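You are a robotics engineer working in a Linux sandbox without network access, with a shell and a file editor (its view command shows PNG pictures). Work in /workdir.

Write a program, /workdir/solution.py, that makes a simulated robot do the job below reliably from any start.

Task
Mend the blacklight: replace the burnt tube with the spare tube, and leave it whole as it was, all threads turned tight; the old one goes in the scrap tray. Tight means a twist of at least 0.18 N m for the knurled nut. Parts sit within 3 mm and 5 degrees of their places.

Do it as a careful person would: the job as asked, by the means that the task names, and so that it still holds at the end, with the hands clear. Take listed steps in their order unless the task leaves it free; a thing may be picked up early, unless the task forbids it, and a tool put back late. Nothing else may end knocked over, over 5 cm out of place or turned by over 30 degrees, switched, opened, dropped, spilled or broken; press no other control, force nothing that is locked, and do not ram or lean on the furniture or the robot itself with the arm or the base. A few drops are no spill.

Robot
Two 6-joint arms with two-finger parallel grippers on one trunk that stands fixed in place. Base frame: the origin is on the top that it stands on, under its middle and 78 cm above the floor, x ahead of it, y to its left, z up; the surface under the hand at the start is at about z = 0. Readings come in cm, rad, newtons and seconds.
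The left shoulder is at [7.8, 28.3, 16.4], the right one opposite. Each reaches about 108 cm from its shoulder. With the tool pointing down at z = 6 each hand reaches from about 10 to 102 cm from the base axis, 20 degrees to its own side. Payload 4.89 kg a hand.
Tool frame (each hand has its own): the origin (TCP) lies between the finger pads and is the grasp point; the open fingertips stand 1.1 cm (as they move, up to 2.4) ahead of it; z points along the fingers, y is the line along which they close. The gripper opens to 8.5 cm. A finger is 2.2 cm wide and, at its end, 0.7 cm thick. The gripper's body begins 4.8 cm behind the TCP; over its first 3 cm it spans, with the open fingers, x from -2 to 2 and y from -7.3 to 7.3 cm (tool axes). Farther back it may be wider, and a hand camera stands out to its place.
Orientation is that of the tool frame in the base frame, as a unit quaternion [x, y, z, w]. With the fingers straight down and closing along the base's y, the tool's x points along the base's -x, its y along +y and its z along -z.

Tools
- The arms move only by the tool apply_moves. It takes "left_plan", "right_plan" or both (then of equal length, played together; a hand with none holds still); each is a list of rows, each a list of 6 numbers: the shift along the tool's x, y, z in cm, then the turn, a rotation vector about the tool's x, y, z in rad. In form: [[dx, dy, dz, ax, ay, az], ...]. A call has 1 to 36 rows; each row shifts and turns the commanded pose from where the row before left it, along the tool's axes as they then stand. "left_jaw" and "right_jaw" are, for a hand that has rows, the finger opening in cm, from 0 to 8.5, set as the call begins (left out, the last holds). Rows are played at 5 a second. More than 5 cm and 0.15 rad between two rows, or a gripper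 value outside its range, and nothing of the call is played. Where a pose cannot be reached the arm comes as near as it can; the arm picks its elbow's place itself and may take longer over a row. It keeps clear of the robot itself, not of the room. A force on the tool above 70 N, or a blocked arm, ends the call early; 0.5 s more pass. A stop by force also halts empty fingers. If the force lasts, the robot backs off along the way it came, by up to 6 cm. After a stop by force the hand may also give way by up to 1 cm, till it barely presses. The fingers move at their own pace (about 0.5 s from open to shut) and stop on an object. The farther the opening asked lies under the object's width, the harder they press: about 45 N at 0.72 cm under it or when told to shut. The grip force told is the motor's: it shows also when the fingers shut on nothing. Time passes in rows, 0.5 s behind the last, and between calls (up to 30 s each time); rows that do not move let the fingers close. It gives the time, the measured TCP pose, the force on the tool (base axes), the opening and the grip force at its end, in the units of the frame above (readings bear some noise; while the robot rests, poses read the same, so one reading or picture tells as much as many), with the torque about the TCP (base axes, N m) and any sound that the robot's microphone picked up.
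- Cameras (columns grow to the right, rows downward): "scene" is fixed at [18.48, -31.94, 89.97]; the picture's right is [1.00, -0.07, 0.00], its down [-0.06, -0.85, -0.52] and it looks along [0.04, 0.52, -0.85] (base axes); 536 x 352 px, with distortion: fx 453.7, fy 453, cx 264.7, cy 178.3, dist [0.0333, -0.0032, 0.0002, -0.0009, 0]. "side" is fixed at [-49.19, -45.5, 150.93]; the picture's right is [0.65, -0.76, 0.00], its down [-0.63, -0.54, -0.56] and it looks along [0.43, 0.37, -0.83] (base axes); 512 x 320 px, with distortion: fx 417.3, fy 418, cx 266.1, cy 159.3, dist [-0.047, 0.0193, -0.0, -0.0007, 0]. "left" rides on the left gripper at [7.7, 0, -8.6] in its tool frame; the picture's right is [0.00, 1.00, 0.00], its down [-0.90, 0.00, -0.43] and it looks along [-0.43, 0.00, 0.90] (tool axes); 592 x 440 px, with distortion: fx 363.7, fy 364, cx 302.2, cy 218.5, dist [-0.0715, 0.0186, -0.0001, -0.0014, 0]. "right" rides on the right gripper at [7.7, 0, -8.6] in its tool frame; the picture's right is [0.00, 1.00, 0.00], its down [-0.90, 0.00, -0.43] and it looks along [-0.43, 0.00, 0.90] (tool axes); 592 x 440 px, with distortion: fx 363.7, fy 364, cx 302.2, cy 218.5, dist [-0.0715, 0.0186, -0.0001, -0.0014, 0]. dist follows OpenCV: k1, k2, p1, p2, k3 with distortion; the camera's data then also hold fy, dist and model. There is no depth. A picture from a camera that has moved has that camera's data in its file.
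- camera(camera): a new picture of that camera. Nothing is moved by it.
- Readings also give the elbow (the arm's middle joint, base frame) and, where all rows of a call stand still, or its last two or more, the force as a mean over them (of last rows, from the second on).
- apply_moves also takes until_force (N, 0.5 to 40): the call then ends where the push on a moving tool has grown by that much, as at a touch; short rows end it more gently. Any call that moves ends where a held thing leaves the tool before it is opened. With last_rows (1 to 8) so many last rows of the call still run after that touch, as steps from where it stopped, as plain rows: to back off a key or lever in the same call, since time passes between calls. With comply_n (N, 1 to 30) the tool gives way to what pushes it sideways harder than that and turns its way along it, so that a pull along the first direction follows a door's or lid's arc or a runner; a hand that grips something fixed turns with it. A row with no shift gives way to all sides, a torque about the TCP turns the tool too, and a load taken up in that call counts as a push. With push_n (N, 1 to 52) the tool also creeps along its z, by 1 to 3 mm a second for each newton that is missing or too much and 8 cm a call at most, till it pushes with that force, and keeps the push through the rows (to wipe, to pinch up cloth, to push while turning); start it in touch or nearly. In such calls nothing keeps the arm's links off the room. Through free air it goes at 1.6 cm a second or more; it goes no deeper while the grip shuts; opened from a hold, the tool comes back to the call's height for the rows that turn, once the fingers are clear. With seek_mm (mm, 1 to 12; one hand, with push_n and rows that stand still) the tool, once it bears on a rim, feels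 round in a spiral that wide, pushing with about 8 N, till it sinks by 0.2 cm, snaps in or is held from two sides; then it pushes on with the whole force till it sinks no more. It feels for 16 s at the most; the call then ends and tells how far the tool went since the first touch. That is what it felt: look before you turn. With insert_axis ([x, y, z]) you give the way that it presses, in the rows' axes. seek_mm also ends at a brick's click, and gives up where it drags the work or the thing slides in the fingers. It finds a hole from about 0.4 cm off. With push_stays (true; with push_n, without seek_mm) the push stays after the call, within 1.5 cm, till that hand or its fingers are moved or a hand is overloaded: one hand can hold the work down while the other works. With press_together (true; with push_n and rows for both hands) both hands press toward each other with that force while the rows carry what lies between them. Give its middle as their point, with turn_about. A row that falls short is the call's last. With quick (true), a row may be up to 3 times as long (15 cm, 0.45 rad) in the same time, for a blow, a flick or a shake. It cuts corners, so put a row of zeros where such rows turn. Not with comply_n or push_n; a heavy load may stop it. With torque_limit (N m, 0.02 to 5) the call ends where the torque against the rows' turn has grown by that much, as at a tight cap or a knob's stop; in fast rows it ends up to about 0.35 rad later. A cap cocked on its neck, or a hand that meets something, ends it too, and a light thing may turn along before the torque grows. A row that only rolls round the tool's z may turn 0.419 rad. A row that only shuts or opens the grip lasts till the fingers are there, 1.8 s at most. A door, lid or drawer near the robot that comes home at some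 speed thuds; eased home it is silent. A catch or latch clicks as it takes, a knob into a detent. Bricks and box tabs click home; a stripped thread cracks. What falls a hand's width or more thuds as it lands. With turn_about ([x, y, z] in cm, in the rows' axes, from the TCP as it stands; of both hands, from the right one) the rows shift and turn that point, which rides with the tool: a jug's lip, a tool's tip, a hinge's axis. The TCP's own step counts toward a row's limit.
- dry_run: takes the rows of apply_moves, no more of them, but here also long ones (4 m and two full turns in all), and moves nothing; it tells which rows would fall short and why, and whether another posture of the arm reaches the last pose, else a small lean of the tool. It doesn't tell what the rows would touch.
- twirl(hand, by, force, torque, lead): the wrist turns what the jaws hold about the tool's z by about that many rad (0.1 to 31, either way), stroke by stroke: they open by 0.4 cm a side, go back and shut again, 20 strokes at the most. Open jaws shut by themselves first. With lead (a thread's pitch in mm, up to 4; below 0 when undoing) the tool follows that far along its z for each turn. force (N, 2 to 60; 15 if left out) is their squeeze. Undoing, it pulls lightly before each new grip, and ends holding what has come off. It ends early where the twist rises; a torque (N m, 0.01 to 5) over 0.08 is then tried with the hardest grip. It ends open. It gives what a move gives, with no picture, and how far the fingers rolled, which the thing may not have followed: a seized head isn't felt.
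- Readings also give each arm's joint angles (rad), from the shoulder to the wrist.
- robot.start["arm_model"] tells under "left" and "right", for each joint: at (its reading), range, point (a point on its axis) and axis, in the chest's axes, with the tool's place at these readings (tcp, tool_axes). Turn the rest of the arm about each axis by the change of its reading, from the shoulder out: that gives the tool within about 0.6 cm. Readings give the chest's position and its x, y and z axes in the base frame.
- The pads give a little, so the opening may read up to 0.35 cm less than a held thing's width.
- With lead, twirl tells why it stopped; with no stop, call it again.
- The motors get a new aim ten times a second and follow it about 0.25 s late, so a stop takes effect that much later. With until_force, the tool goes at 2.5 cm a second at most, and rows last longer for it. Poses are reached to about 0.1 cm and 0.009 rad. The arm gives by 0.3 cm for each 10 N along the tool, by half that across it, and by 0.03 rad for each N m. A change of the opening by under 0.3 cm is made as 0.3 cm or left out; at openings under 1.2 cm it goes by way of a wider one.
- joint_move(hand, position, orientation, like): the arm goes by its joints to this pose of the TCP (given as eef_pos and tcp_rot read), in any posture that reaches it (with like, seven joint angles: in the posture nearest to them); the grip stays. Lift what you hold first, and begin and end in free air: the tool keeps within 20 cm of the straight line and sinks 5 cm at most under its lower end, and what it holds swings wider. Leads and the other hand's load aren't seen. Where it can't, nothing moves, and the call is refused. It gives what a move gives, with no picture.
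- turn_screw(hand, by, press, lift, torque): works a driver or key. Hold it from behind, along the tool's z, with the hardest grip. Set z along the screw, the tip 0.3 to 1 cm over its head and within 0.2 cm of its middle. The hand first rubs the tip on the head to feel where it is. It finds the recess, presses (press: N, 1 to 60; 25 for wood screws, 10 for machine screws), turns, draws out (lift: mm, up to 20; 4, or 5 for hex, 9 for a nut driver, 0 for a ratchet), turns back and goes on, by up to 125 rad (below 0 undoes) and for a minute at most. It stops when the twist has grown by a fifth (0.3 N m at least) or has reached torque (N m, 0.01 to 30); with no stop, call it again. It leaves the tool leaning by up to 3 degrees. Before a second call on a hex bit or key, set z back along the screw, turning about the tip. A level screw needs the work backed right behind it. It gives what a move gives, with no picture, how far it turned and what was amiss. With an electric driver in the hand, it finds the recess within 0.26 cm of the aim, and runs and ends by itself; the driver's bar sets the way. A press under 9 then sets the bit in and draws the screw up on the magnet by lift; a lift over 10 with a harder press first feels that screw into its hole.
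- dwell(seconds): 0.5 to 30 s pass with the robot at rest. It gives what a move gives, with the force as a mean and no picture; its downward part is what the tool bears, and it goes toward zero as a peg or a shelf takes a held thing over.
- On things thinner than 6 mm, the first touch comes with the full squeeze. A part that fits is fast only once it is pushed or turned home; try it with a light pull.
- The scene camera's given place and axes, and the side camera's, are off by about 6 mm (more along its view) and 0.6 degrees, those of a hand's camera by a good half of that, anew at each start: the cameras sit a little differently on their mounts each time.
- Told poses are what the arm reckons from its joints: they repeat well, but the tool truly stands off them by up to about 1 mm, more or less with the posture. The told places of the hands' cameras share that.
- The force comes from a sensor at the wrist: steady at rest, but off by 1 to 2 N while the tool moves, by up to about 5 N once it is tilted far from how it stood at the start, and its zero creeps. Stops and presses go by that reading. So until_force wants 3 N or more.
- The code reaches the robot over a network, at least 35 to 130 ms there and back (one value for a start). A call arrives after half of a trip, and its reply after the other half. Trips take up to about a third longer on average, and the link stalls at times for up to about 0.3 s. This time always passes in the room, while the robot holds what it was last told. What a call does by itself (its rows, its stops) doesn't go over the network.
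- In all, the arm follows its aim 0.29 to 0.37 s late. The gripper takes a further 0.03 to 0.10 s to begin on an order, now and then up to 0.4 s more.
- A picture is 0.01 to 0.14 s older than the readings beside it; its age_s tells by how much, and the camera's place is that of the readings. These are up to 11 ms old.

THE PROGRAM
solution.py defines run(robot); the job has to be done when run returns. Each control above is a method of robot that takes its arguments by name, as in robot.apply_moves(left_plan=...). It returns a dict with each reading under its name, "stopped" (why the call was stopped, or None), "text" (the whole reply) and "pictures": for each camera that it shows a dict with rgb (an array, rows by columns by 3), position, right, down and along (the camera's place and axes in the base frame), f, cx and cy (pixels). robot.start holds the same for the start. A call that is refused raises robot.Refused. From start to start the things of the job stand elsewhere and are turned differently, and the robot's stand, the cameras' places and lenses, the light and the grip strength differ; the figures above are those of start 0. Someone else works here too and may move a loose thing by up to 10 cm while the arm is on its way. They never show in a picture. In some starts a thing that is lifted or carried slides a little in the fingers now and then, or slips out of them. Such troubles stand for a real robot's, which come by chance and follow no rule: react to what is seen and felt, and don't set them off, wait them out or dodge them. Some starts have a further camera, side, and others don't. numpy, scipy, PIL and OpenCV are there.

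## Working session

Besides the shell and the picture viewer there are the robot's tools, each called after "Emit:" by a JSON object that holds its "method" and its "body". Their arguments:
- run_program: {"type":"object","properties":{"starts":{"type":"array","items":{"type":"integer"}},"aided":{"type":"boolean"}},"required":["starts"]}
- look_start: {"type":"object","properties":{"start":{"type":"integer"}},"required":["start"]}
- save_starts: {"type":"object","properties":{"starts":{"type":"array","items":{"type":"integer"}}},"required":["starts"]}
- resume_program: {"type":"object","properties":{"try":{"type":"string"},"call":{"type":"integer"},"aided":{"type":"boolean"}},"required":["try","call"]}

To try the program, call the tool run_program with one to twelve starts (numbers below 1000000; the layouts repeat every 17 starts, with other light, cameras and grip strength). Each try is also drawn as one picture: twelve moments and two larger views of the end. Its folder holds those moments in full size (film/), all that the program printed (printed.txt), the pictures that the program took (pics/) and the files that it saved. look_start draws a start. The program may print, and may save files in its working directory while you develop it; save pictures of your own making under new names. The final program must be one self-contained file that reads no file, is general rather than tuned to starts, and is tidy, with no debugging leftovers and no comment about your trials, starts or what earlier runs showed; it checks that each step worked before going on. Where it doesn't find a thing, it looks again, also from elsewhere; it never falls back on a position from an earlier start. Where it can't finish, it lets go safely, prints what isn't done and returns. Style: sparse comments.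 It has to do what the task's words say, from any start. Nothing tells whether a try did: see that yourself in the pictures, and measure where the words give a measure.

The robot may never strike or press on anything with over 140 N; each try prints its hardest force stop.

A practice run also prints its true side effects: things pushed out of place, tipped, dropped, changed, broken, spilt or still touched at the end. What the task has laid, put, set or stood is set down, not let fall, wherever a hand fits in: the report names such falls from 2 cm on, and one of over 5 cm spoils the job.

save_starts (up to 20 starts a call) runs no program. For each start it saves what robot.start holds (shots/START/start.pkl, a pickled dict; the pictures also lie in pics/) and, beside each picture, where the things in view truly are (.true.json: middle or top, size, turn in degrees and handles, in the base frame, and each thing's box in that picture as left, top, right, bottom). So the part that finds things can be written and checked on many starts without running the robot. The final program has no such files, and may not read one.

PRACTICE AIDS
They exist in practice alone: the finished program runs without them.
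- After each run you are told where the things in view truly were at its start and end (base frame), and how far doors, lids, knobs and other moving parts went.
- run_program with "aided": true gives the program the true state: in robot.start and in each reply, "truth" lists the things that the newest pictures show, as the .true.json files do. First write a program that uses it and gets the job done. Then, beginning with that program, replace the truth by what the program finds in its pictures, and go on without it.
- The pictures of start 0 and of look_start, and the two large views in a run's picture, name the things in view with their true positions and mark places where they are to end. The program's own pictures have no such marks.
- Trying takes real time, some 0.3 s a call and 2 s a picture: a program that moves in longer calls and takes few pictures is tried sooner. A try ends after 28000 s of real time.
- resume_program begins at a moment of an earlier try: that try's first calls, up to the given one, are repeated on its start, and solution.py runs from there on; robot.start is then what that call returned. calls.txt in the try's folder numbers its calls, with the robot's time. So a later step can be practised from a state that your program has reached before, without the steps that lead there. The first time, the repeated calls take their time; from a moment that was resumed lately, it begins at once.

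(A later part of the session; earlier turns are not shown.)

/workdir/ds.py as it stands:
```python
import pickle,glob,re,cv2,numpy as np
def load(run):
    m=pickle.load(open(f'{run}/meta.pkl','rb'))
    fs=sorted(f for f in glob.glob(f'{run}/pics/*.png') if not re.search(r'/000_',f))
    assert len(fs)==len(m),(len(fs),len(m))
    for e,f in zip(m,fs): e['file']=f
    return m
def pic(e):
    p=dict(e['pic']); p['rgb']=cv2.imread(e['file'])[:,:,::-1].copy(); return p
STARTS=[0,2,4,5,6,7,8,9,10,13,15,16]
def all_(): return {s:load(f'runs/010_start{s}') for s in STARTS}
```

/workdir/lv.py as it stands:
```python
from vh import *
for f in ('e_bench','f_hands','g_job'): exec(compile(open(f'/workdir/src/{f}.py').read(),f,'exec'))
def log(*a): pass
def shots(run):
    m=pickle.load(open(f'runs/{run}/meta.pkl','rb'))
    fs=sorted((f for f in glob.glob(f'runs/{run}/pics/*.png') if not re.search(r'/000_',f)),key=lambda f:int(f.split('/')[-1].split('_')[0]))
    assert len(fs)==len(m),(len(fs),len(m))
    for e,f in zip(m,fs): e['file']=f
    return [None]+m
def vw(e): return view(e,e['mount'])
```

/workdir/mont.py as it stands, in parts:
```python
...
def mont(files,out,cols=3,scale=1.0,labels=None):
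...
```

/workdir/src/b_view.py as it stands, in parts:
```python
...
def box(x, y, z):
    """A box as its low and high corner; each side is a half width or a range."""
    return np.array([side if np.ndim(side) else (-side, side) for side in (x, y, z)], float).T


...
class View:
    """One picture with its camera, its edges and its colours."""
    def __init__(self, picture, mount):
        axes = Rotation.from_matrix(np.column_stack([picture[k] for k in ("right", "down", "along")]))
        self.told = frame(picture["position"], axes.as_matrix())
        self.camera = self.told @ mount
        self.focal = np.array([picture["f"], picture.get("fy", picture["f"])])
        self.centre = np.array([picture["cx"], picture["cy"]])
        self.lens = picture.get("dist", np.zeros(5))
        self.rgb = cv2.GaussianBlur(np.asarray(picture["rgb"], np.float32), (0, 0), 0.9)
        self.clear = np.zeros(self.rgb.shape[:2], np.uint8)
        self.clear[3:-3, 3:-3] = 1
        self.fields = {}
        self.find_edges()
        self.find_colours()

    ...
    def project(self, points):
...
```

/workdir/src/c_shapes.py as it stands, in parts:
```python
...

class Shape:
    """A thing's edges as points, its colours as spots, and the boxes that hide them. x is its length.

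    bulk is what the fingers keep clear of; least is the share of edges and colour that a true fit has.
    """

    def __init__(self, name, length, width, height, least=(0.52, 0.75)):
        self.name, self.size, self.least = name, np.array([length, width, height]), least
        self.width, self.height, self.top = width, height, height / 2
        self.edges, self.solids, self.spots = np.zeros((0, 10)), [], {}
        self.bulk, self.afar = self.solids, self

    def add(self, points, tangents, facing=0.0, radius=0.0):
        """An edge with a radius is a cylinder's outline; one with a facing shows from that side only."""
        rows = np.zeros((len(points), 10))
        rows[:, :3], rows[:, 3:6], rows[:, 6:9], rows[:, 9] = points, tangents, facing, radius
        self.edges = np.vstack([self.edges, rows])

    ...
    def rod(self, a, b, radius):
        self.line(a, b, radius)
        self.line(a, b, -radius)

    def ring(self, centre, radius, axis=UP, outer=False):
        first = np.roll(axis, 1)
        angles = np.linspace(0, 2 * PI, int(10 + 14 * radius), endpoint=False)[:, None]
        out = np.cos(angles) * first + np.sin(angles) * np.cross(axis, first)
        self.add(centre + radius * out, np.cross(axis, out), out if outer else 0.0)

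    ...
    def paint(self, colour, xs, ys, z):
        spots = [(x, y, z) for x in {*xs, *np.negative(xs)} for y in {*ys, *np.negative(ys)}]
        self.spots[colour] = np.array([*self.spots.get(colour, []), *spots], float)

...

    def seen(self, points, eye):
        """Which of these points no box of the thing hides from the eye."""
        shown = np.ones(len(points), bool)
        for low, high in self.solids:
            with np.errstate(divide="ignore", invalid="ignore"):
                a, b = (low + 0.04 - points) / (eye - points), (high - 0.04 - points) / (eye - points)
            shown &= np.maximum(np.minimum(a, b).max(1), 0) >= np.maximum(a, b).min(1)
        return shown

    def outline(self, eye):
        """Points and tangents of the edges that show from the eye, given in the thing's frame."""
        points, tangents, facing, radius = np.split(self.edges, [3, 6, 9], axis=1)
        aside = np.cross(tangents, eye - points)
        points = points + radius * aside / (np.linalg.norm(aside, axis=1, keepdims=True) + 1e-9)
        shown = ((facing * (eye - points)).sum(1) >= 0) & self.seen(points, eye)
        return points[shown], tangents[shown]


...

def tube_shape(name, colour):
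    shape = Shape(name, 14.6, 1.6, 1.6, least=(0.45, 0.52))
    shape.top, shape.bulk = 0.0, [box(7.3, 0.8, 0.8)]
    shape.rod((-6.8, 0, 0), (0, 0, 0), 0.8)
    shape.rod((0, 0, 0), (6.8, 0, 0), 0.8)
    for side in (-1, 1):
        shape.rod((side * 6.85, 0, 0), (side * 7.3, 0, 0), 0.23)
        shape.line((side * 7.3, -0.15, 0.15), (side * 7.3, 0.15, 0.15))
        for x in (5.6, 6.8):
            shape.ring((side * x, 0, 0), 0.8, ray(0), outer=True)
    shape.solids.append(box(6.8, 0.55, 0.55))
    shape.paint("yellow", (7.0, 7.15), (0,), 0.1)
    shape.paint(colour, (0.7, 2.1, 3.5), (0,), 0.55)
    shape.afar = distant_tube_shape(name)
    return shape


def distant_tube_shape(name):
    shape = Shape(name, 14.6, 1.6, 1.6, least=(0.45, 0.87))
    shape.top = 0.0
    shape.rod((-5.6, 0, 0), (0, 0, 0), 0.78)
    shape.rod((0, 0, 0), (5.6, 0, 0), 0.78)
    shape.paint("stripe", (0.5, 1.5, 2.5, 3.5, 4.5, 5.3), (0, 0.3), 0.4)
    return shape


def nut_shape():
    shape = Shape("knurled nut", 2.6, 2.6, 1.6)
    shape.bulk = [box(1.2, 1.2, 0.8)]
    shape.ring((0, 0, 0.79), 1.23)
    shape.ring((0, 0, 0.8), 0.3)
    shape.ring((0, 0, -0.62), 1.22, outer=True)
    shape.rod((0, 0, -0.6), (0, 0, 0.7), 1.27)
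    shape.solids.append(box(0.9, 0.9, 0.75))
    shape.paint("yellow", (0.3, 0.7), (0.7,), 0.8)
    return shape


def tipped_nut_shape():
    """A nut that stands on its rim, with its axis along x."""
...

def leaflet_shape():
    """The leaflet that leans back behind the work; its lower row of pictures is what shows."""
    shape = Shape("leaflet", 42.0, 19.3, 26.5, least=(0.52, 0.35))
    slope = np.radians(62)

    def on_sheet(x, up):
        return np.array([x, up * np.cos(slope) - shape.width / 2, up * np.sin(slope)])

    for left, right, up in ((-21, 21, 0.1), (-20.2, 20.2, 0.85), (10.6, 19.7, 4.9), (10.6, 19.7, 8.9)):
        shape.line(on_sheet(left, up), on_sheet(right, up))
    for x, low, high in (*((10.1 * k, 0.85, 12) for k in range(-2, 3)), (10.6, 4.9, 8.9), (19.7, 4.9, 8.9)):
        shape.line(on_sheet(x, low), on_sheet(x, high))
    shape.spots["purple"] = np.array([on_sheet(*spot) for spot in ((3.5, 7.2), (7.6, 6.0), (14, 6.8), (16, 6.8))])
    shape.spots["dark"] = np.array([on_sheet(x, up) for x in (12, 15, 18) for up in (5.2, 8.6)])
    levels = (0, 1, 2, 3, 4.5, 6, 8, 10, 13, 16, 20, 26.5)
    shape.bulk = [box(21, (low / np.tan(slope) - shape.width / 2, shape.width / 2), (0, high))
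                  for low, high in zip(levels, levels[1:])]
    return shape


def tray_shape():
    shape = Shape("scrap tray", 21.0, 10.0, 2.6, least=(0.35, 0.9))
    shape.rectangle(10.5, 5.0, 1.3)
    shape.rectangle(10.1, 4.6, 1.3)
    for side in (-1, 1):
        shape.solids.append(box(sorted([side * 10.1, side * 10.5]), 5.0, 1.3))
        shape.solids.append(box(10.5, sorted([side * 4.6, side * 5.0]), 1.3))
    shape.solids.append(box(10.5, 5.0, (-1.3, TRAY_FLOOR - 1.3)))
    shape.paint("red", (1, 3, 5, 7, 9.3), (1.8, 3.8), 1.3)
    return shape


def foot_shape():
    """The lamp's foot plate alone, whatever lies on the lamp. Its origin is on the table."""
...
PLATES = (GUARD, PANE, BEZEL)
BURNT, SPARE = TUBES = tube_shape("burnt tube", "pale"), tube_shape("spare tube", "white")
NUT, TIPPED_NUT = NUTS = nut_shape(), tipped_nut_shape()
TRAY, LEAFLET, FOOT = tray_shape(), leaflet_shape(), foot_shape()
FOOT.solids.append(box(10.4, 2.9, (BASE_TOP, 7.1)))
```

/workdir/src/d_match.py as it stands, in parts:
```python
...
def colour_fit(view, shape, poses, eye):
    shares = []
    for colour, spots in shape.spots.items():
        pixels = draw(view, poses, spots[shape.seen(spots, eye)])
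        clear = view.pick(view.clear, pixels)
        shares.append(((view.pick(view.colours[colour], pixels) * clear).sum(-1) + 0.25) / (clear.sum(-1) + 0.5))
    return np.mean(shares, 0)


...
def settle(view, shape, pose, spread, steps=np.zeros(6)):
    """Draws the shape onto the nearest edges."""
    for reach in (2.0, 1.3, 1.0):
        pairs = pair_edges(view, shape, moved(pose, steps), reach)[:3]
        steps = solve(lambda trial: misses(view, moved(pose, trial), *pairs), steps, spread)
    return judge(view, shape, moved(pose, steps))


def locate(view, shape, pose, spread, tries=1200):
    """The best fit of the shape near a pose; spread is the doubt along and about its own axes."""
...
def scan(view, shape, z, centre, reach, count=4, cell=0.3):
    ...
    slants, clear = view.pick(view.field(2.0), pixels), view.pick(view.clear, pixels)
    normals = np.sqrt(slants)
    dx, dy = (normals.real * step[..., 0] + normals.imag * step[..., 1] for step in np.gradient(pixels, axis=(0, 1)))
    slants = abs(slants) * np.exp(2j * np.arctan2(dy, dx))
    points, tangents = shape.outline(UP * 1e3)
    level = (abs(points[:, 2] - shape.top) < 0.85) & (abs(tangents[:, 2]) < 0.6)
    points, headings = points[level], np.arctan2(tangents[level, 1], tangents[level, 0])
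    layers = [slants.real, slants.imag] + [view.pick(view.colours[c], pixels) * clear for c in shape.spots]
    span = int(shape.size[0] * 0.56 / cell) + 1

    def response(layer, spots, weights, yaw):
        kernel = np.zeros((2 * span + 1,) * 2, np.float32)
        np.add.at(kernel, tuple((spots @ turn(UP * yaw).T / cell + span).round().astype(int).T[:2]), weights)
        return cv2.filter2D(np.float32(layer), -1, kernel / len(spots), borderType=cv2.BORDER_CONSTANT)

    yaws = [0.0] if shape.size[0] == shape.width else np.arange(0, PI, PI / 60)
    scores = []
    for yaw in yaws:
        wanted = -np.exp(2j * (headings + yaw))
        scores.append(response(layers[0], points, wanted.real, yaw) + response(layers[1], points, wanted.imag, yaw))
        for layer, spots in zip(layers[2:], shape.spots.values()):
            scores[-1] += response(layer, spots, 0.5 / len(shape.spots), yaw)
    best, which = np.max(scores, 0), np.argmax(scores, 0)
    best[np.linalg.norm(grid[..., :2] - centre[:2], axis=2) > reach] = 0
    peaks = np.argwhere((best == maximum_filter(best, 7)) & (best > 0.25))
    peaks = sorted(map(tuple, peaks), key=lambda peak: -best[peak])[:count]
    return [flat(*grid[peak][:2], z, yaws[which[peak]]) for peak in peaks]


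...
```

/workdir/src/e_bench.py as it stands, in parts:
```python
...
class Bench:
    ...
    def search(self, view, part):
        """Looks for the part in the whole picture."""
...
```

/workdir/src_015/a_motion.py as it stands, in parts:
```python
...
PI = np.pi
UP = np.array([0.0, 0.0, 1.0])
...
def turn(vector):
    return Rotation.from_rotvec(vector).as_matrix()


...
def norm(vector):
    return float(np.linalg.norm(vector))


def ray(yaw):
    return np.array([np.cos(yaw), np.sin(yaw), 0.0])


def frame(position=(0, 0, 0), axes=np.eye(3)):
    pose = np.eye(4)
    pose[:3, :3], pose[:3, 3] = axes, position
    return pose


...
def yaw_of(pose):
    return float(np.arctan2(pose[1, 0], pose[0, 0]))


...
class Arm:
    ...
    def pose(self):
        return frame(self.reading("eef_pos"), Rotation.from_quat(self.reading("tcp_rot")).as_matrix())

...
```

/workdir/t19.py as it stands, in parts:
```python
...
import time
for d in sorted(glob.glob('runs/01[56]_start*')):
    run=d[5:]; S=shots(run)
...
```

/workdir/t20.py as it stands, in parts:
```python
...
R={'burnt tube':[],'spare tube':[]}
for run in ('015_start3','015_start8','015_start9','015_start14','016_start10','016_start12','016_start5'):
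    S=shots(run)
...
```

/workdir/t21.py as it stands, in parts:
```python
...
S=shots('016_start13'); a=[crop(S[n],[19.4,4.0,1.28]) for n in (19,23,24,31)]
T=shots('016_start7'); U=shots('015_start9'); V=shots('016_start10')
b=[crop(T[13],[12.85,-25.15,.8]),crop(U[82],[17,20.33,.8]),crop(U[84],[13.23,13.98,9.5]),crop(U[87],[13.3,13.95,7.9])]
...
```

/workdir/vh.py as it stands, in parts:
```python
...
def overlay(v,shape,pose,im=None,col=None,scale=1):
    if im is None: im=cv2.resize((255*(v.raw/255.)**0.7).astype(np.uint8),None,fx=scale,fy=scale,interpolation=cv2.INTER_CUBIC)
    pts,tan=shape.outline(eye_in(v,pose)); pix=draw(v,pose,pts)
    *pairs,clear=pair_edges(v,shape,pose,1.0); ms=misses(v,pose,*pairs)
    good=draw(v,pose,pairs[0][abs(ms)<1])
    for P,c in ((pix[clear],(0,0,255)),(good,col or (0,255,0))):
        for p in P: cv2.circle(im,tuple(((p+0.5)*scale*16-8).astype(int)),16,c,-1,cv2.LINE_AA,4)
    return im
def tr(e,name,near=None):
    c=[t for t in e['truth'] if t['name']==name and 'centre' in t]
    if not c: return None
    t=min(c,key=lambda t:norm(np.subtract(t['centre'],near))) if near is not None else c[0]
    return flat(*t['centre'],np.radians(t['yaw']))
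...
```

```bash
cd /workdir && for d in runs/01[0-6]_start*; do f=$d/log.txt; [ -f $f ] || continue; awk -v d=$d '/STEP/{step=$0} /FUZZ DROP/{fz=1} /SLIP/{ if(!fz) {print d, "|", step, "|", substr(prev2,1,60), "|", substr(prev,1,60)}; fz=0} {prev2=prev; prev=$0}' $f; done | cut -c1-230; cat vh.py
```

```text
runs/015_start0 |  185.0 STEP take the lamp bezel off |  199.0 hold lamp bezel #21 ok e0.80 c0.93 s0.57 at [18.14 20 |  200.8    mv r [27.72 17.45 11.18] y-90 e[ 0.   -0.04  0.02]
runs/015_start11 |  201.7 STEP take the lamp bezel off |  215.4    mv r [18.04 -2.6   9.54] y-90 e[-0.02 -0.04 -0.02] |  216.6    mv r [18.07 -2.58 11.19] y-90 e[ 0.01 -0.02  0.02]
runs/015_start8 |   38.4 STEP take a nut off |  102.0 hold knurled nut #11 ok e0.69 c0.97 s0.63 at [17.93   |  105.1    mv r [16.21 -0.87 11.41] y-90 e[ 0.   -0.02  0.04]
runs/016_start12 |  303.8 STEP take the tube guard off |  319.0 hold tube guard #41 ok e0.73 c0.98 s0.63 at [18.01 -0 |  321.0    mv r [31.71 -3.36 11.08] y-90 e[ 0.06 -0.    0.02]
runs/016_start15 |  217.1 STEP take the filter pane off |  230.9    mv r [ 17.93 -12.45   8.62] y-90 e[0.   0.01 0.04] |  231.8    mv r [ 17.94 -12.48   8.9 ] y-90 e[ 0.01 -0.02 -0.
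import sys,pickle,numpy as np,cv2
from scipy.spatial import cKDTree
from scipy.ndimage import map_coordinates, maximum_filter
from scipy import fft
from scipy.optimize import least_squares
import os
from collections import namedtuple
for f in ('a_motion','b_view','c_shapes','d_match'):
    if os.path.exists(f'/workdir/src/{f}.py'): exec(compile(open(f'/workdir/src/{f}.py').read(),f,'exec'))
from ds import *; from mont import mont
np.set_printoptions(precision=3,suppress=True,linewidth=160)
def view(e,mount=np.eye(4)):
    v=View(pic(e),mount); v.hide(e['tool'],fingers(e['opening'])); v.raw=cv2.imread(e['file']); return v
def overlay(v,shape,pose,im=None,col=None,scale=1):
    if im is None: im=cv2.resize((255*(v.raw/255.)**0.7).astype(np.uint8),None,fx=scale,fy=scale,interpolation=cv2.INTER_CUBIC)
    pts,tan=shape.outline(eye_in(v,pose)); pix=draw(v,pose,pts)
    *pairs,clear=pair_edges(v,shape,pose,1.0); ms=misses(v,pose,*pairs)
    good=draw(v,pose,pairs[0][abs(ms)<1])
    for P,c in ((pix[clear],(0,0,255)),(good,col or (0,255,0))):
        for p in P: cv2.circle(im,tuple(((p+0.5)*scale*16-8).astype(int)),16,c,-1,cv2.LINE_AA,4)
    return im
def tr(e,name,near=None):
    c=[t for t in e['truth'] if t['name']==name and 'centre' in t]
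    if not c: return None
    t=min(c,key=lambda t:norm(np.subtract(t['centre'],near))) if near is not None else c[0]
    return flat(*t['centre'],np.radians(t['yaw']))
def lamp_truth(e):
    p=tr(e,'blacklight housing'); 
    return None if p is None else at_height(p,0)
```

```bash
cd /workdir && cat mont.py && cat > t23.py <<'E'
from lv import *
for run,name in (('016_start10','filter pane'),('016_start5','tube guard')):
    S=shots(run)
    for n,e in enumerate(S):
        if not e: continue
        for t in e['truth']:
            if t['name']==name and 'centre' in t:
                d=norm(np.subtract(t['centre'],e['pic']['position']))
                if d<17: print(run,n,e['tag'][:22],np.round(t['centre'],1),round(t['yaw']),t['tilt'],round(d,1),np.round(e['tool'][:3,3]-t['centre'],1),round(np.degrees(yaw_of(e['tool']))))
E
python3 t23.py
```

```text
import sys,cv2,numpy as np
def mont(files,out,cols=3,scale=1.0,labels=None):
    ims=[cv2.imread(f) if isinstance(f,str) else f for f in files]
    h=max(i.shape[0] for i in ims);w=max(i.shape[1] for i in ims)
    rows=(len(ims)+cols-1)//cols
    M=np.zeros((rows*h,cols*w,3),np.uint8)
    for k,i in enumerate(ims):
        i=i.copy()
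        lab=labels[k] if labels else (files[k] if isinstance(files[k],str) else str(k))
        cv2.putText(i,lab[-40:],(4,14),0,0.45,(0,255,255),1)
        M[k//cols*h:k//cols*h+i.shape[0],k%cols*w:k%cols*w+i.shape[1]]=i
    if scale!=1: M=cv2.resize(M,None,fx=scale,fy=scale,interpolation=cv2.INTER_AREA if scale<1 else cv2.INTER_CUBIC)
    cv2.imwrite(out,M)
if __name__=='__main__':
    mont(sys.argv[4:],sys.argv[1],int(sys.argv[2]),float(sys.argv[3]))
016_start10 11 take a nut off [13.  15.   5.9] -90 0 15.3 [ 0.  -9.   5.6] 52
016_start10 17 take a nut off [13.  15.   5.9] -90 0 16.7 [ 4.  15.4  5.7] -90
016_start10 26 take the filter pane o [13.  15.   9.2] -90 0 14.7 [ 0.  -2.6  1.8] -90
016_start10 45 take the filter pane o [20.2 14.8  9.4] -90 179 14.7 [ 0.  -2.5  1.9] -90
016_start10 46 take the filter pane o [22.4 15.5  4.7] -90 178 14.7 [ 0.  -2.5  1.8] -90
016_start10 81 put the filter pane ba [22.5 15.5  4.4] -90 180 14.8 [-0.1 -2.5  1.9] -90
016_start10 90 put the filter pane ba [22.5  7.7  4.4] -88 180 16.2 [ 0.2 -4.6  1.9] -88
016_start10 91 put the filter pane ba [13.1 15.   9.2] -91 179 16.2 [-0.1 -4.5  1.9] -91
016_start10 92 put the filter pane ba [13.1 15.   9. ] -91 179 16.2 [-0.1 -4.5  1.9] -91
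016_start10 93 put the filter pane ba [13.1 15.   7.4] -91 179 16.3 [-0.  -4.6  1.9] -91
016_start10 94 put the filter pane ba [13.1 15.   5.9] -90 180 16.2 [-0.1 -4.5  1.8] -91
016_start10 113 put the lamp bezel bac [13.1 15.   5.9] -90 180 16.3 [-0.  -2.5  4. ] -90
016_start10 116 put the lamp bezel bac [13.1 15.   5.9] -90 180 16.4 [-0.1 -2.6  4.1] -90
016_start10 119 put the lamp bezel bac [13.1 15.   5.9] -90 180 16.0 [-0.1 -2.6  3.6] -90
016_start10 120 put the lamp bezel bac [13.1 15.   5.9] -90 180 15.5 [-0.1 -2.6  2.9] -90
016_start10 123 screw a nut on tight [13.1 15.   5.9] -90 180 12.7 [ 4.  15.3  0.7] -90
016_start10 129 screw a nut on tight [13.1 15.   5.8] -90 180 15.2 [-0.1 -9.   5.5] 52
016_start10 130 screw a nut on tight [13.1 15.   5.8] -90 180 15.1 [-0.  -8.9  5.4] 52
016_start5 11 take a nut off [13.  5.  5.] -90 0 16.3 [-0.1 -8.9  6.4] 46
016_start5 46 take the tube guard of [12.9  5.   9. ] -90 0 14.7 [ 0.  -2.5  1.9] -90
016_start5 50 take the tube guard of [22.4  2.7  4.4] -96 180 14.6 [-0.2 -2.4  1.9] -96
016_start5 51 take the tube guard of [  5.2 -17.7   9.2] 90 179 14.6 [0.  2.4 1.8] 90
016_start5 67 put the tube guard bac [  5.3 -17.8   4.4] 89 180 14.7 [0.  2.6 1.8] 89
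016_start5 68 put the tube guard bac [12.9  5.   9.1] -91 180 14.7 [-0.1 -2.5  1.9] -91
016_start5 69 put the tube guard bac [12.9  4.9  8.9] -90 180 14.6 [ 0.  -2.5  1.9] -90
016_start5 70 put the tube guard bac [12.9  5.   9. ] -90 180 14.7 [ 0.  -2.6  1.9] -90
016_start5 71 put the tube guard bac [13.   5.   7.4] -90 180 14.7 [-0.1 -2.5  1.8] -90
016_start5 72 put the tube guard bac [12.9  5.   5. ] -90 180 14.7 [ 0.  -2.5  1.9] -90
```

```bash
cd /workdir && cat > t24.py <<'E'
from lv import *
ims=[];lab=[]
for run,n in (('016_start10',26),('016_start10',45),('016_start5',46),('016_start5',70)):
    e=shots(run)[n]; im=cv2.imread(e['file']); im=(255*(im/255.)**0.6).astype(np.uint8)
    ims.append(cv2.resize(im[0:400,170:440],None,fx=1.7,fy=1.7,interpolation=cv2.INTER_CUBIC)); lab.append(f'{run} {n}')
mont(ims,'v/d.png',4,1,lab)
E
python3 t24.py
```

```text
(no output)
```

View /workdir/v/d.png

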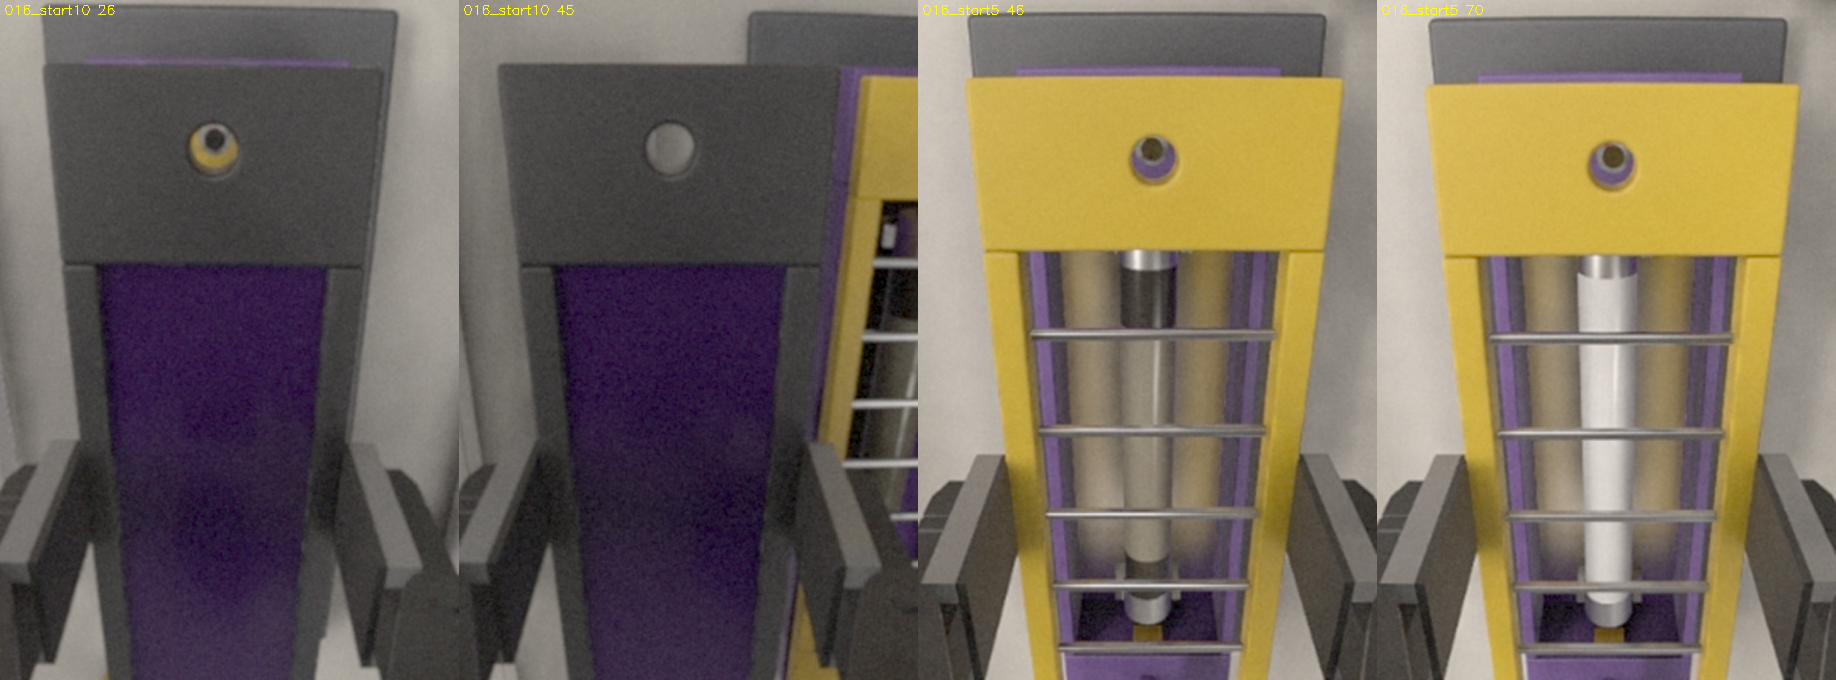

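```bash
cd /workdir && cat > t25.py <<'E'
from lv import *
import sys
seen=set()
for d in sorted(glob.glob('runs/01[56]_start*')):
    run=d[5:]; S=shots(run)
    for n,e in enumerate(S):
        if not e: continue
        for t in e['truth']:
            if t['name']=='knurled nut' and 'centre' in t and t['tilt']>5:
                dd=norm(np.subtract(t['centre'],e['pic']['position']))
                v=View.__new__(View)
                print(run,n,np.round(t['centre'],2),round(t['yaw']),t['tilt'],round(dd,1),t.get('box'),t.get('size') if run not in seen else ''); seen.add(run)
E
python3 t25.py | awk '{k=$1; c[k]++; if(c[k]<=22) print}'
```

```text
015_start8 12 [21.   1.9  1. ] -172 14 33.9 None [2.6, 2.6, 1.6]
015_start8 13 [21.   1.9  1. ] -172 14 23.0 None 
015_start8 14 [20.9  1.9  5. ] -169 14 12.9 None 
015_start8 15 [16.2 -0.6  5.1] -169 14 12.8 None 
016_start13 18 [19.5  3.8  1.3] -24 90 34.1 None [2.6, 2.6, 1.6]
016_start13 19 [19.5  3.8  1.3] -24 90 35.2 None 
016_start13 20 [19.5  3.8  1.3] -24 90 41.0 None 
016_start13 21 [19.5  3.8  1.3] -24 90 41.9 None 
016_start13 22 [19.5  3.8  1.3] -24 90 52.3 None 
016_start13 23 [19.5  3.8  1.3] -24 90 54.3 None 
016_start13 24 [19.5  3.8  1.3] -24 90 22.6 None 
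016_start13 25 [19.5  3.8  1.3] -24 90 34.6 None 
016_start13 26 [19.5  3.8  1.3] -24 90 34.6 None 
016_start13 27 [19.5  3.8  1.3] -24 90 41.4 None 
016_start13 28 [19.5  3.8  1.3] -24 90 41.3 None 
016_start13 29 [19.5  3.8  1.3] -24 90 52.2 None 
016_start13 30 [19.5  3.8  1.3] -24 90 54.3 None 
016_start13 31 [19.5  3.8  1.3] -24 90 22.6 None 
016_start13 32 [19.5  3.8  1.3] -24 90 34.5 None 
016_start13 33 [19.5  3.8  1.3] -24 90 34.5 None 
016_start13 34 [19.5  3.8  1.3] -24 90 41.4 None 
016_start13 35 [19.5  3.8  1.3] -24 90 41.3 None 
016_start13 36 [19.5  3.8  1.3] -24 90 52.3 None 
016_start13 37 [19.5  3.8  1.3] -24 90 54.4 None 
016_start13 38 [19.5  3.8  1.3] -24 90 22.7 None 
016_start13 39 [19.5  3.8  1.3] -24 90 34.5 None 
016_start7 13 [ 12.8 -25.2   0.8] 61 180 36.8 None [2.6, 2.6, 1.6]
016_start7 14 [ 12.8 -25.2   0.8] 61 180 56.8 None 
016_start7 15 [ 12.8 -25.2   0.8] 61 180 58.9 None 
016_start7 16 [ 12.8 -25.2   0.8] 61 180 37.4 None 
016_start7 17 [ 12.8 -25.2   0.8] 61 180 50.0 None 
016_start7 18 [ 12.8 -25.2   0.8] 61 180 56.7 None 
016_start7 19 [ 12.8 -25.2   0.8] 61 180 48.9 None 
016_start7 20 [ 12.8 -25.2   0.8] 61 180 56.7 None 
016_start7 21 [ 12.8 -25.2   0.8] 61 180 49.0 None 
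016_start7 22 [ 12.8 -25.2   0.8] 61 180 56.7 None 
016_start7 23 [ 12.8 -25.2   0.8] 61 180 49.0 None 
016_start7 24 [ 12.8 -25.2   0.8] 61 180 56.8 None 
016_start7 25 [ 12.8 -25.2   0.8] 61 180 48.9 None 
016_start7 26 [ 12.8 -25.2   0.8] 61 180 56.7 None 
016_start7 27 [ 12.8 -25.2   0.8] 61 180 48.9 None 
016_start7 28 [ 12.8 -25.2   0.8] 61 180 56.7 None 
016_start7 29 [ 12.8 -25.2   0.8] 61 180 49.0 None 
016_start7 30 [ 12.8 -25.2   0.8] 61 180 56.7 None 
016_start7 31 [ 12.8 -25.2   0.8] 61 180 49.0 None 
016_start7 32 [ 12.8 -25.2   0.8] 61 180 56.8 None 
016_start7 33 [ 12.8 -25.2   0.8] 61 180 48.9 None 
016_start7 34 [ 12.8 -25.2   0.8] 61 180 56.7 None 
```

```bash
cd /workdir && cat > t26.py <<'E'
from lv import *
ims=[];lab=[]
for run,n,near in (('016_start13',24,(19.5,3.8,1.3)),('016_start13',19,(19.5,3.8,1.3)),('016_start13',20,(19.5,3.8,1.3)),('016_start7',13,(12.8,-25.2,.8)),('015_start8',12,(21,1.9,1)),('015_start8',13,(21,1.9,1)),('015_start8',14,(21,1.9,5)),('015_start8',16,(16.2,-.6,1))):
    e=shots(run)[n]; v=vw(e); p=tr(e,'knurled nut',near)[:3,3]; c=v.project(p); d=norm(p-v.camera[:3,3]); r=int(2.6*364/d)
    im=(255*(v.raw/255.)**0.7).astype(np.uint8)
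    ims.append(cv2.resize(cv2.getRectSubPix(im,(2*r,2*r),tuple(map(float,c))),(300,300),interpolation=cv2.INTER_CUBIC)); lab.append(f'{run} {n} d{d:.0f} {np.round((v.camera[:3,3]-p)/d,1)}')
mont(ims,'v/d.png',4,1,lab)
E
python3 t26.py
```

```text
(no output)
```

View /workdir/v/d.png

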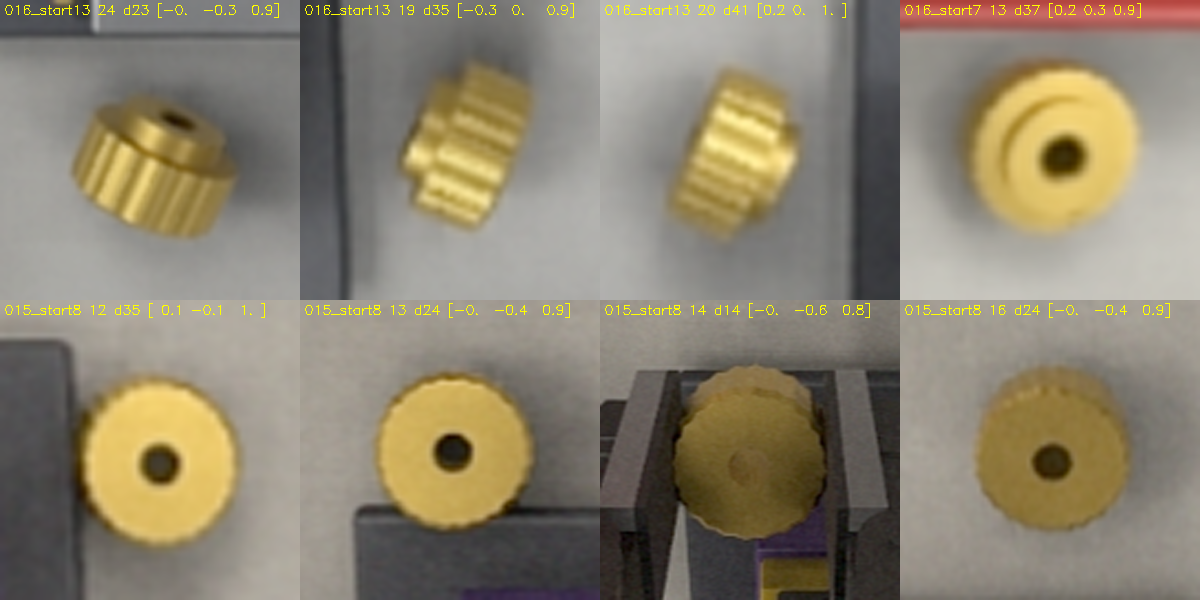

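```bash
cd /workdir && cat > t27.py <<'E'
from lv import *
def nut(hb,cr,R=1.23):
    s=Shape("n",2.6,2.6,1.6)
    for z,r in ((0.79,R),(hb,R),(-0.79,cr),(0.8,0.3),(-0.8,0.3)): s.ring((0,0,z),r)
    s.rod((0,0,hb+.05),(0,0,.7),1.27); s.rod((0,0,-.75),(0,0,hb-.05),cr)
    for a in (0.3,0.785,1.27):
        s.solids+=[box(1.27*np.cos(a),1.27*np.sin(a),(hb,0.78)),box(cr*np.cos(a),cr*np.sin(a),(-0.78,hb+.1))]
    s.spots['yellow']=np.array([[1,0,.8],[0,1,.8],[1,0,hb],[0,1,hb],[-1,0,hb],[0,-1,hb]]); return s
cases=[]
for run,n,near,axes in (('016_start13',24,(19.5,3.8,1.3),None),('016_start13',31,(19.5,3.8,1.3),None),('016_start13',19,(19.5,3.8,1.3),None),('016_start7',13,(12.8,-25.2,.8),turn([PI,0,0])),('015_start8',16,(16.2,-.6,1),np.eye(3)),('015_start8',11,(18,-1,9),np.eye(3))):
    e=shots(run)[n]; v=vw(e); p=tr(e,'knurled nut',near)
    if axes is None:
        axes=max((turn(UP*y)@turn([0,PI/2,0]) for y in np.arange(0,2*PI,PI/8)),key=lambda a:locate(v,nut(-.35,.8),frame(p[:3,3],a),[.1,.1,.1,.1,.1,0]).score)
    m=locate(v,nut(-.35,.8),frame(p[:3,3],axes),[.1,.1,.1,.1,.1,0]); cases.append((v,m.pose)); print(run,n,m.edges,m.pose[:3,3]-p[:3,3],m.pose[:3,2])
for hb in (-.2,-.3,-.35,-.4,-.5,-.6):
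    for cr in (.72,.8,.88):
        print(hb,cr,np.array([settle(v,nut(hb,cr),p,np.array([.2,.2,.2,.1,.1,0])).edges for v,p in cases]))
ims=[]
for v,p in cases:
    im=overlay(v,nut(-.35,.8),p,scale=5); c=v.project(p[:3,3])*5; r=int(2.2*364*5/norm(p[:3,3]-v.camera[:3,3]))
    ims.append(cv2.resize(cv2.getRectSubPix(im,(2*r,2*r),tuple(map(float,c))),(260,260)))
mont(ims,'v/d.png',6)
E
python3 t27.py
```

```text
016_start13 24 0.6504699381607028 [-0.123  0.145  0.056] [0.404 0.915 0.001]
016_start13 31 0.6352661547529902 [-0.115  0.121  0.046] [0.406 0.914 0.002]
016_start13 19 0.6343450420059509 [-0.03   0.181 -0.02 ] [0.369 0.928 0.057]
016_start7 13 0.6897242211639312 [ 0.045  0.03  -0.003] [-0.024 -0.032 -0.999]
015_start8 16 0.7876357097574306 [-0.066 -0.074 -0.001] [0.001 0.007 1.   ]
015_start8 11 0.569148536065306 [-0.029 -0.009  0.032] [-0.044 -0.014  0.999]
-0.2 0.72 [0.489 0.461 0.588 0.628 0.744 0.529]
-0.2 0.8 [0.52  0.47  0.6   0.673 0.749 0.529]
-0.2 0.88 [0.568 0.524 0.553 0.688 0.738 0.517]
-0.3 0.72 [0.626 0.604 0.681 0.641 0.807 0.595]
-0.3 0.8 [0.638 0.609 0.66  0.691 0.811 0.557]
-0.3 0.88 [0.676 0.635 0.633 0.692 0.774 0.557]
-0.35 0.72 [0.661 0.623 0.713 0.653 0.826 0.619]
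-0.35 0.8 [0.677 0.623 0.692 0.686 0.829 0.606]
-0.35 0.88 [0.709 0.66  0.668 0.694 0.82  0.58 ]
-0.4 0.72 [0.671 0.588 0.73  0.655 0.839 0.655]
-0.4 0.8 [0.673 0.612 0.713 0.686 0.839 0.641]
-0.4 0.88 [0.707 0.648 0.672 0.698 0.83  0.627]
-0.5 0.72 [0.547 0.561 0.7   0.67  0.843 0.745]
-0.5 0.8 [0.585 0.561 0.674 0.695 0.843 0.712]
-0.5 0.88 [0.656 0.602 0.651 0.697 0.839 0.697]
-0.6 0.72 [0.495 0.472 0.609 0.67  0.846 0.707]
-0.6 0.8 [0.514 0.51  0.554 0.685 0.846 0.691]
-0.6 0.88 [0.543 0.528 0.562 0.676 0.845 0.676]
```

View /workdir/v/d.png

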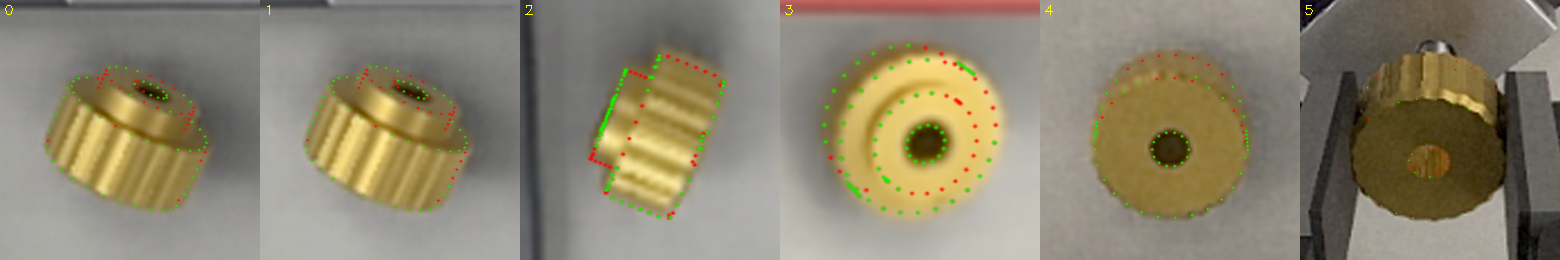

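```bash
cd /workdir && grep -h -E "FUZZ DROP (burnt|spare)" runs/016_start*/log.txt | wc -l; cat > t28.py <<'E'
from lv import *
ims=[];lab=[]
for d in sorted(glob.glob('runs/016_start*')):
    run=d[5:]; S=shots(run); L=open(d+'/log.txt').read().split('\n')
    for l in L:
        if 'FUZZ DROP' in l and 'tube' in l and 'guard' not in l:
            t=float(l.split()[0]); name='burnt tube' if 'burnt' in l else 'spare tube'
            for n,e in enumerate(S):
                if e and e['t']>t:
                    ts=[x for x in e['truth'] if x['name']==name and 'centre' in x]
                    if ts:
                        x=ts[0]; v=vw(e); p=np.array(x['centre']); c=v.project(p); dd=norm(p-v.camera[:3,3]); r=int(11*364/dd)
                        print(run,n,name,p,x['yaw'],x['tilt'],l[:70])
                        im=(255*(v.raw/255.)**0.7).astype(np.uint8)
                        ims.append(cv2.resize(cv2.getRectSubPix(im,(2*r,2*r),tuple(map(float,c))),(330,330),interpolation=cv2.INTER_CUBIC)); lab.append(f'{run} {n} {name}')
                        break
mont(ims,'v/d.png',5,1,lab)
E
python3 t28.py
```

```text
1
016_start16 37 burnt tube [14.5 -2.6  4.3] -88.0 38  283.1 FUZZ DROP burnt tube [14.35 -4.32  9.56] 4.422 29.422
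```

View /workdir/v/d.png

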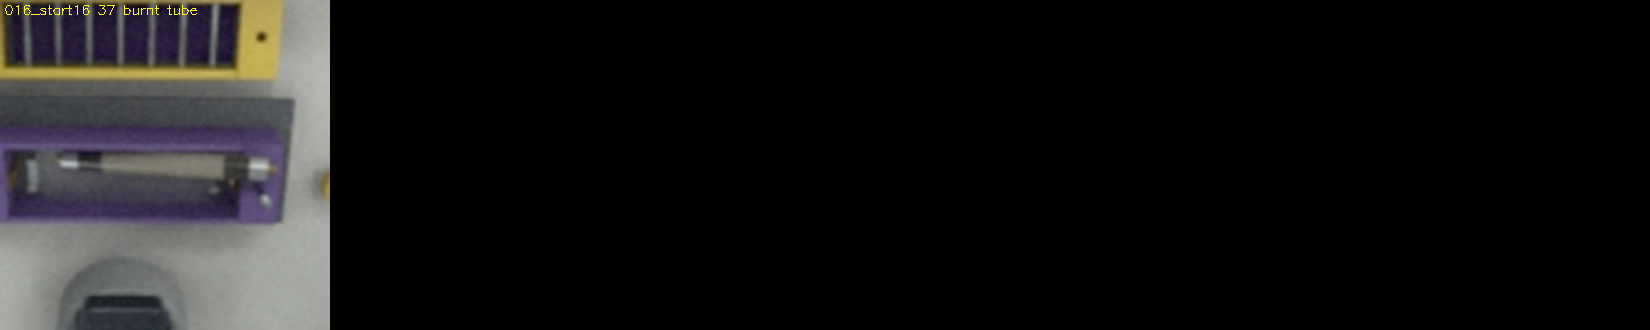

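```bash
cd /workdir && cp -r src src_016 && python3 - <<'E'
import glob,json,collections
c=collections.Counter()
for f in glob.glob('shots/*/pics/*scene*.true.json'):
    d=json.load(open(f)); d=d if isinstance(d,list) else d.get('things',d.get('truth',d))
    for t in d: c[t['name']]+=1
print(c)
E
python3 - <<'E'
import re
p='/workdir/src/c_shapes.py'; s=open(p).read()
s=s.replace('''class Shape:
''','''def in_sight(solids, points, eye):
    """Which of these points none of the boxes hides from the eye."""
    shown = np.ones(len(points), bool)
    for low, high in solids:
        with np.errstate(divide="ignore", invalid="ignore"):
            a, b = (low + 0.04 - points) / (eye - points), (high - 0.04 - points) / (eye - points)
        shown &= np.maximum(np.minimum(a, b).max(1), 0) >= np.maximum(a, b).min(1)
    return shown


class Shape:
''',1)
a=s.index('    def seen(self'); b=s.index('    def outline(')
s=s[:a]+s[b:]
s=s.replace('& self.seen(points, eye)','& in_sight(self.solids, points, eye)')
s=s.replace('''        self.bulk, self.afar = self.solids, self
''','''        self.bulk, self.yaws = self.solids, np.arange(0, PI, PI / 60)
''')
s=s.replace('''    shape.afar = distant_tube_shape(name)
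''','')
s=s.replace('''def distant_tube_shape(name):
    shape = Shape(name, 14.6''','''def distant_tube_shape():
    shape = Shape("spare tube", 14.6''')
a=s.index('def nut_shape'); b=s.index('def leaflet_shape')
s=s[:a]+'''def nut_shape(quarters):
    """The nut, tipped by quarter turns: one lays it on its rim with its head towards x, two bring its collar up."""
    axes = turn([0, quarters * PI / 2, 0]).round()
    shape = Shape("knurled nut", *abs(axes) @ [2.6, 2.6, 1.6], least=(0.5, 0.75))
    for z, radius in ((0.79, 1.23), (-0.48, 1.23), (-0.79, 0.85), (0.8, 0.3), (-0.8, 0.3)):
        shape.ring((0, 0, z), radius)
    shape.rod((0, 0, -0.45), (0, 0, 0.7), 1.27)
    shape.edges[:, :9] = (shape.edges[:, :9].reshape(-1, 3) @ axes.T).reshape(-1, 9)
    for angle, (radius, z) in product((0.3, PI / 4, 1.27), ((1.27, (-0.48, 0.78)), (0.85, (-0.78, 0)))):
        shape.solids.append(np.sort(box(*radius * ray(angle)[:2], z) @ axes.T, 0))
    shape.bulk, shape.yaws = [box(*np.minimum(shape.size / 2, 1.2))], [0.0]
    if quarters == 1:
        shape.paint("yellow", (0.3,), (0.15, 0.35), 1.25)
        shape.top, shape.yaws = 0.0, np.arange(8) * PI / 4
    else:
        shape.paint("yellow", (0.3, 0.7), (0.7,), 0.8)
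    return shape


'''+s[b:]
s=s.replace('''NUT, TIPPED_NUT = NUTS = nut_shape(), tipped_nut_shape()
TRAY, LEAFLET, FOOT = tray_shape(), leaflet_shape(), foot_shape()''','''NUT, TIPPED_NUT, UPTURNED_NUT = NUTS = tuple(map(nut_shape, range(3)))
DISTANT_SPARE, TRAY, LEAFLET, FOOT = distant_tube_shape(), tray_shape(), leaflet_shape(), foot_shape()''')
s=s.replace('least=(0.35, 0.9))','least=(0.35, 0.7))')
s=s.replace('''    shape.paint(colour, (0.7, 2.1, 3.5), (0,), 0.55)
''','''    shape.paint(colour, (0.7, 2.1, 3.5), (0,), 0.55)
    shape.paint(ends, (4.5, 5.0), (0,), 0.55)
''').replace('def tube_shape(name, colour):','def tube_shape(name, colour, ends):').replace('tube_shape("burnt tube", "pale"), tube_shape("spare tube", "white")','tube_shape("burnt tube", "pale", "dark"), tube_shape("spare tube", "white", "white")')
open(p,'w').write(s)
p='/workdir/src/d_match.py'; s=open(p).read()
s=s.replace('spots[shape.seen(spots, eye)]','spots[in_sight(shape.solids, spots, eye)]')
s=s.replace('''    yaws = [0.0] if shape.size[0] == shape.width else np.arange(0, PI, PI / 60)
    scores = []
    for yaw in yaws:''','''    scores = []
    for yaw in shape.yaws:''').replace('yaws[which[peak]]','shape.yaws[which[peak]]').replace('span = int(shape.size[0] * 0.56 / cell) + 1','span = int(norm(shape.size[:2]) / 2 / cell) + 2')
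open(p,'w').write(s)
E
cat > t29.py <<'E'
# held nut: old against new model, error against the truth
from lv import *
ns={}
for f in ('a_motion','b_view','c_shapes'): exec(open(f'src_015/{f}.py').read(),ns)
OLD=ns['NUT']
R=[]
for d in sorted(glob.glob('runs/01[56]_start*')):
    S=shots(d[5:])
    for l in open(d+'/log.txt'):
        m=re.search(r'hold knurled nut #(\d+) .* at \[(.*?)\]',l)
        if m:
            e=S[int(m[1])]; near=np.array(m[2].split(),float); p=tr(e,'knurled nut',near)
            if p is None or e['hand']!='right': continue
            v=vw(e); p0=frame(p[:3,3],e['tool'][:3,:3]@np.diag([1,-1,-1]))@frame([.05,0,.1])
            r=[]
            for sh in (OLD,NUT,UPTURNED_NUT):
                k=locate(v,sh,p0,[0.08,0.04,0.4,0,0.01,0]); r+=[k.edges,k.colour,k.score,*(k.pose[:3,3]-p[:3,3])@p0[:3,:3]]
            R.append(r)
R=np.array(R); print(len(R))
for i,n in enumerate(('old','new','upturned')):
    X=R[:,6*i:6*i+6]; print(n,'mean',X.mean(0),'sd',X.std(0),'min',X.min(0))
print(np.sort(R[:,8]-R[:,14])[:10])
E
python3 t29.py
```

```text
Counter({'knurled nut': 34, 'tube guard': 17, 'filter pane': 17, 'lamp bezel': 17, 'spare tube': 17, 'leaflet': 16, 'scrap': 15, 'blacklight housing': 6, 'tube cradle': 6, 'scrap tray': 4})
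108
old mean [ 0.618  0.971  0.38   0.018 -0.005  0.038] sd [0.094 0.    0.06  0.017 0.021 0.077] min [ 0.32   0.971  0.192 -0.013 -0.047 -0.139]
new mean [ 0.59   0.971  0.359  0.048 -0.006  0.036] sd [0.085 0.    0.053 0.019 0.021 0.067] min [ 0.298  0.971  0.189  0.004 -0.043 -0.171]
upturned mean [ 0.282  0.935  0.178  0.04  -0.003  0.162] sd [0.05  0.064 0.035 0.013 0.014 0.127] min [ 0.154  0.735  0.099  0.    -0.037 -0.152]
[0.038 0.044 0.047 0.064 0.076 0.086 0.09  0.093 0.104 0.109]
```

```bash
cd /workdir && sed -i 's/(-0.48, 1.23)/(-0.52, 1.23)/; s/(1.27, (-0.48, 0.78))/(1.27, (-0.5, 0.78))/' src/c_shapes.py && python3 - <<'E'
import glob,json
for f in sorted(glob.glob('shots/*/pics/*scene*.true.json'))[:17]:
    d=json.load(open(f)); d=d if isinstance(d,list) else d.get('things',d.get('truth',d))
    n={t['name']:t for t in d}
    if 'tube cradle' in n and 'scrap' in n:
        for k in ('tube cradle','scrap','scrap tray','spare tube','tube guard'): print(n.get(k))
        break
E
```

```text
{'name': 'tube cradle', 'centre': [17.1, 56.2, 1.1], 'size': [13.0, 5.0, 2.1], 'yaw': -128.0, 'tilt': 0, 'foot_top_z': [0.0, 2.1], 'box': [216, 51, 259, 90]}
{'name': 'scrap', 'top': [25.0, -9.0, 0.4], 'size': [20.2, 9.2], 'yaw': -90.0}
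{'name': 'scrap tray', 'centre': [25.0, -9.0, 1.3], 'size': [21.0, 10.0, 2.6], 'yaw': -90.0, 'tilt': 0, 'foot_top_z': [0.0, 2.6], 'box': [262, 257, 321, 357]}
{'name': 'spare tube', 'centre': [23.5, 55.5, 1.2], 'size': [14.6, 1.6, 1.6], 'yaw': -169.0, 'tilt': 5, 'foot_top_z': [-0.1, 2.4], 'box': [235, 63, 288, 77]}
{'name': 'tube guard', 'centre': [18.0, 20.0, 5.0], 'size': [20.4, 5.6, 0.8], 'yaw': -90.0, 'tilt': 0, 'foot_top_z': [4.6, 5.4], 'box': [233, 137, 263, 219]}
```

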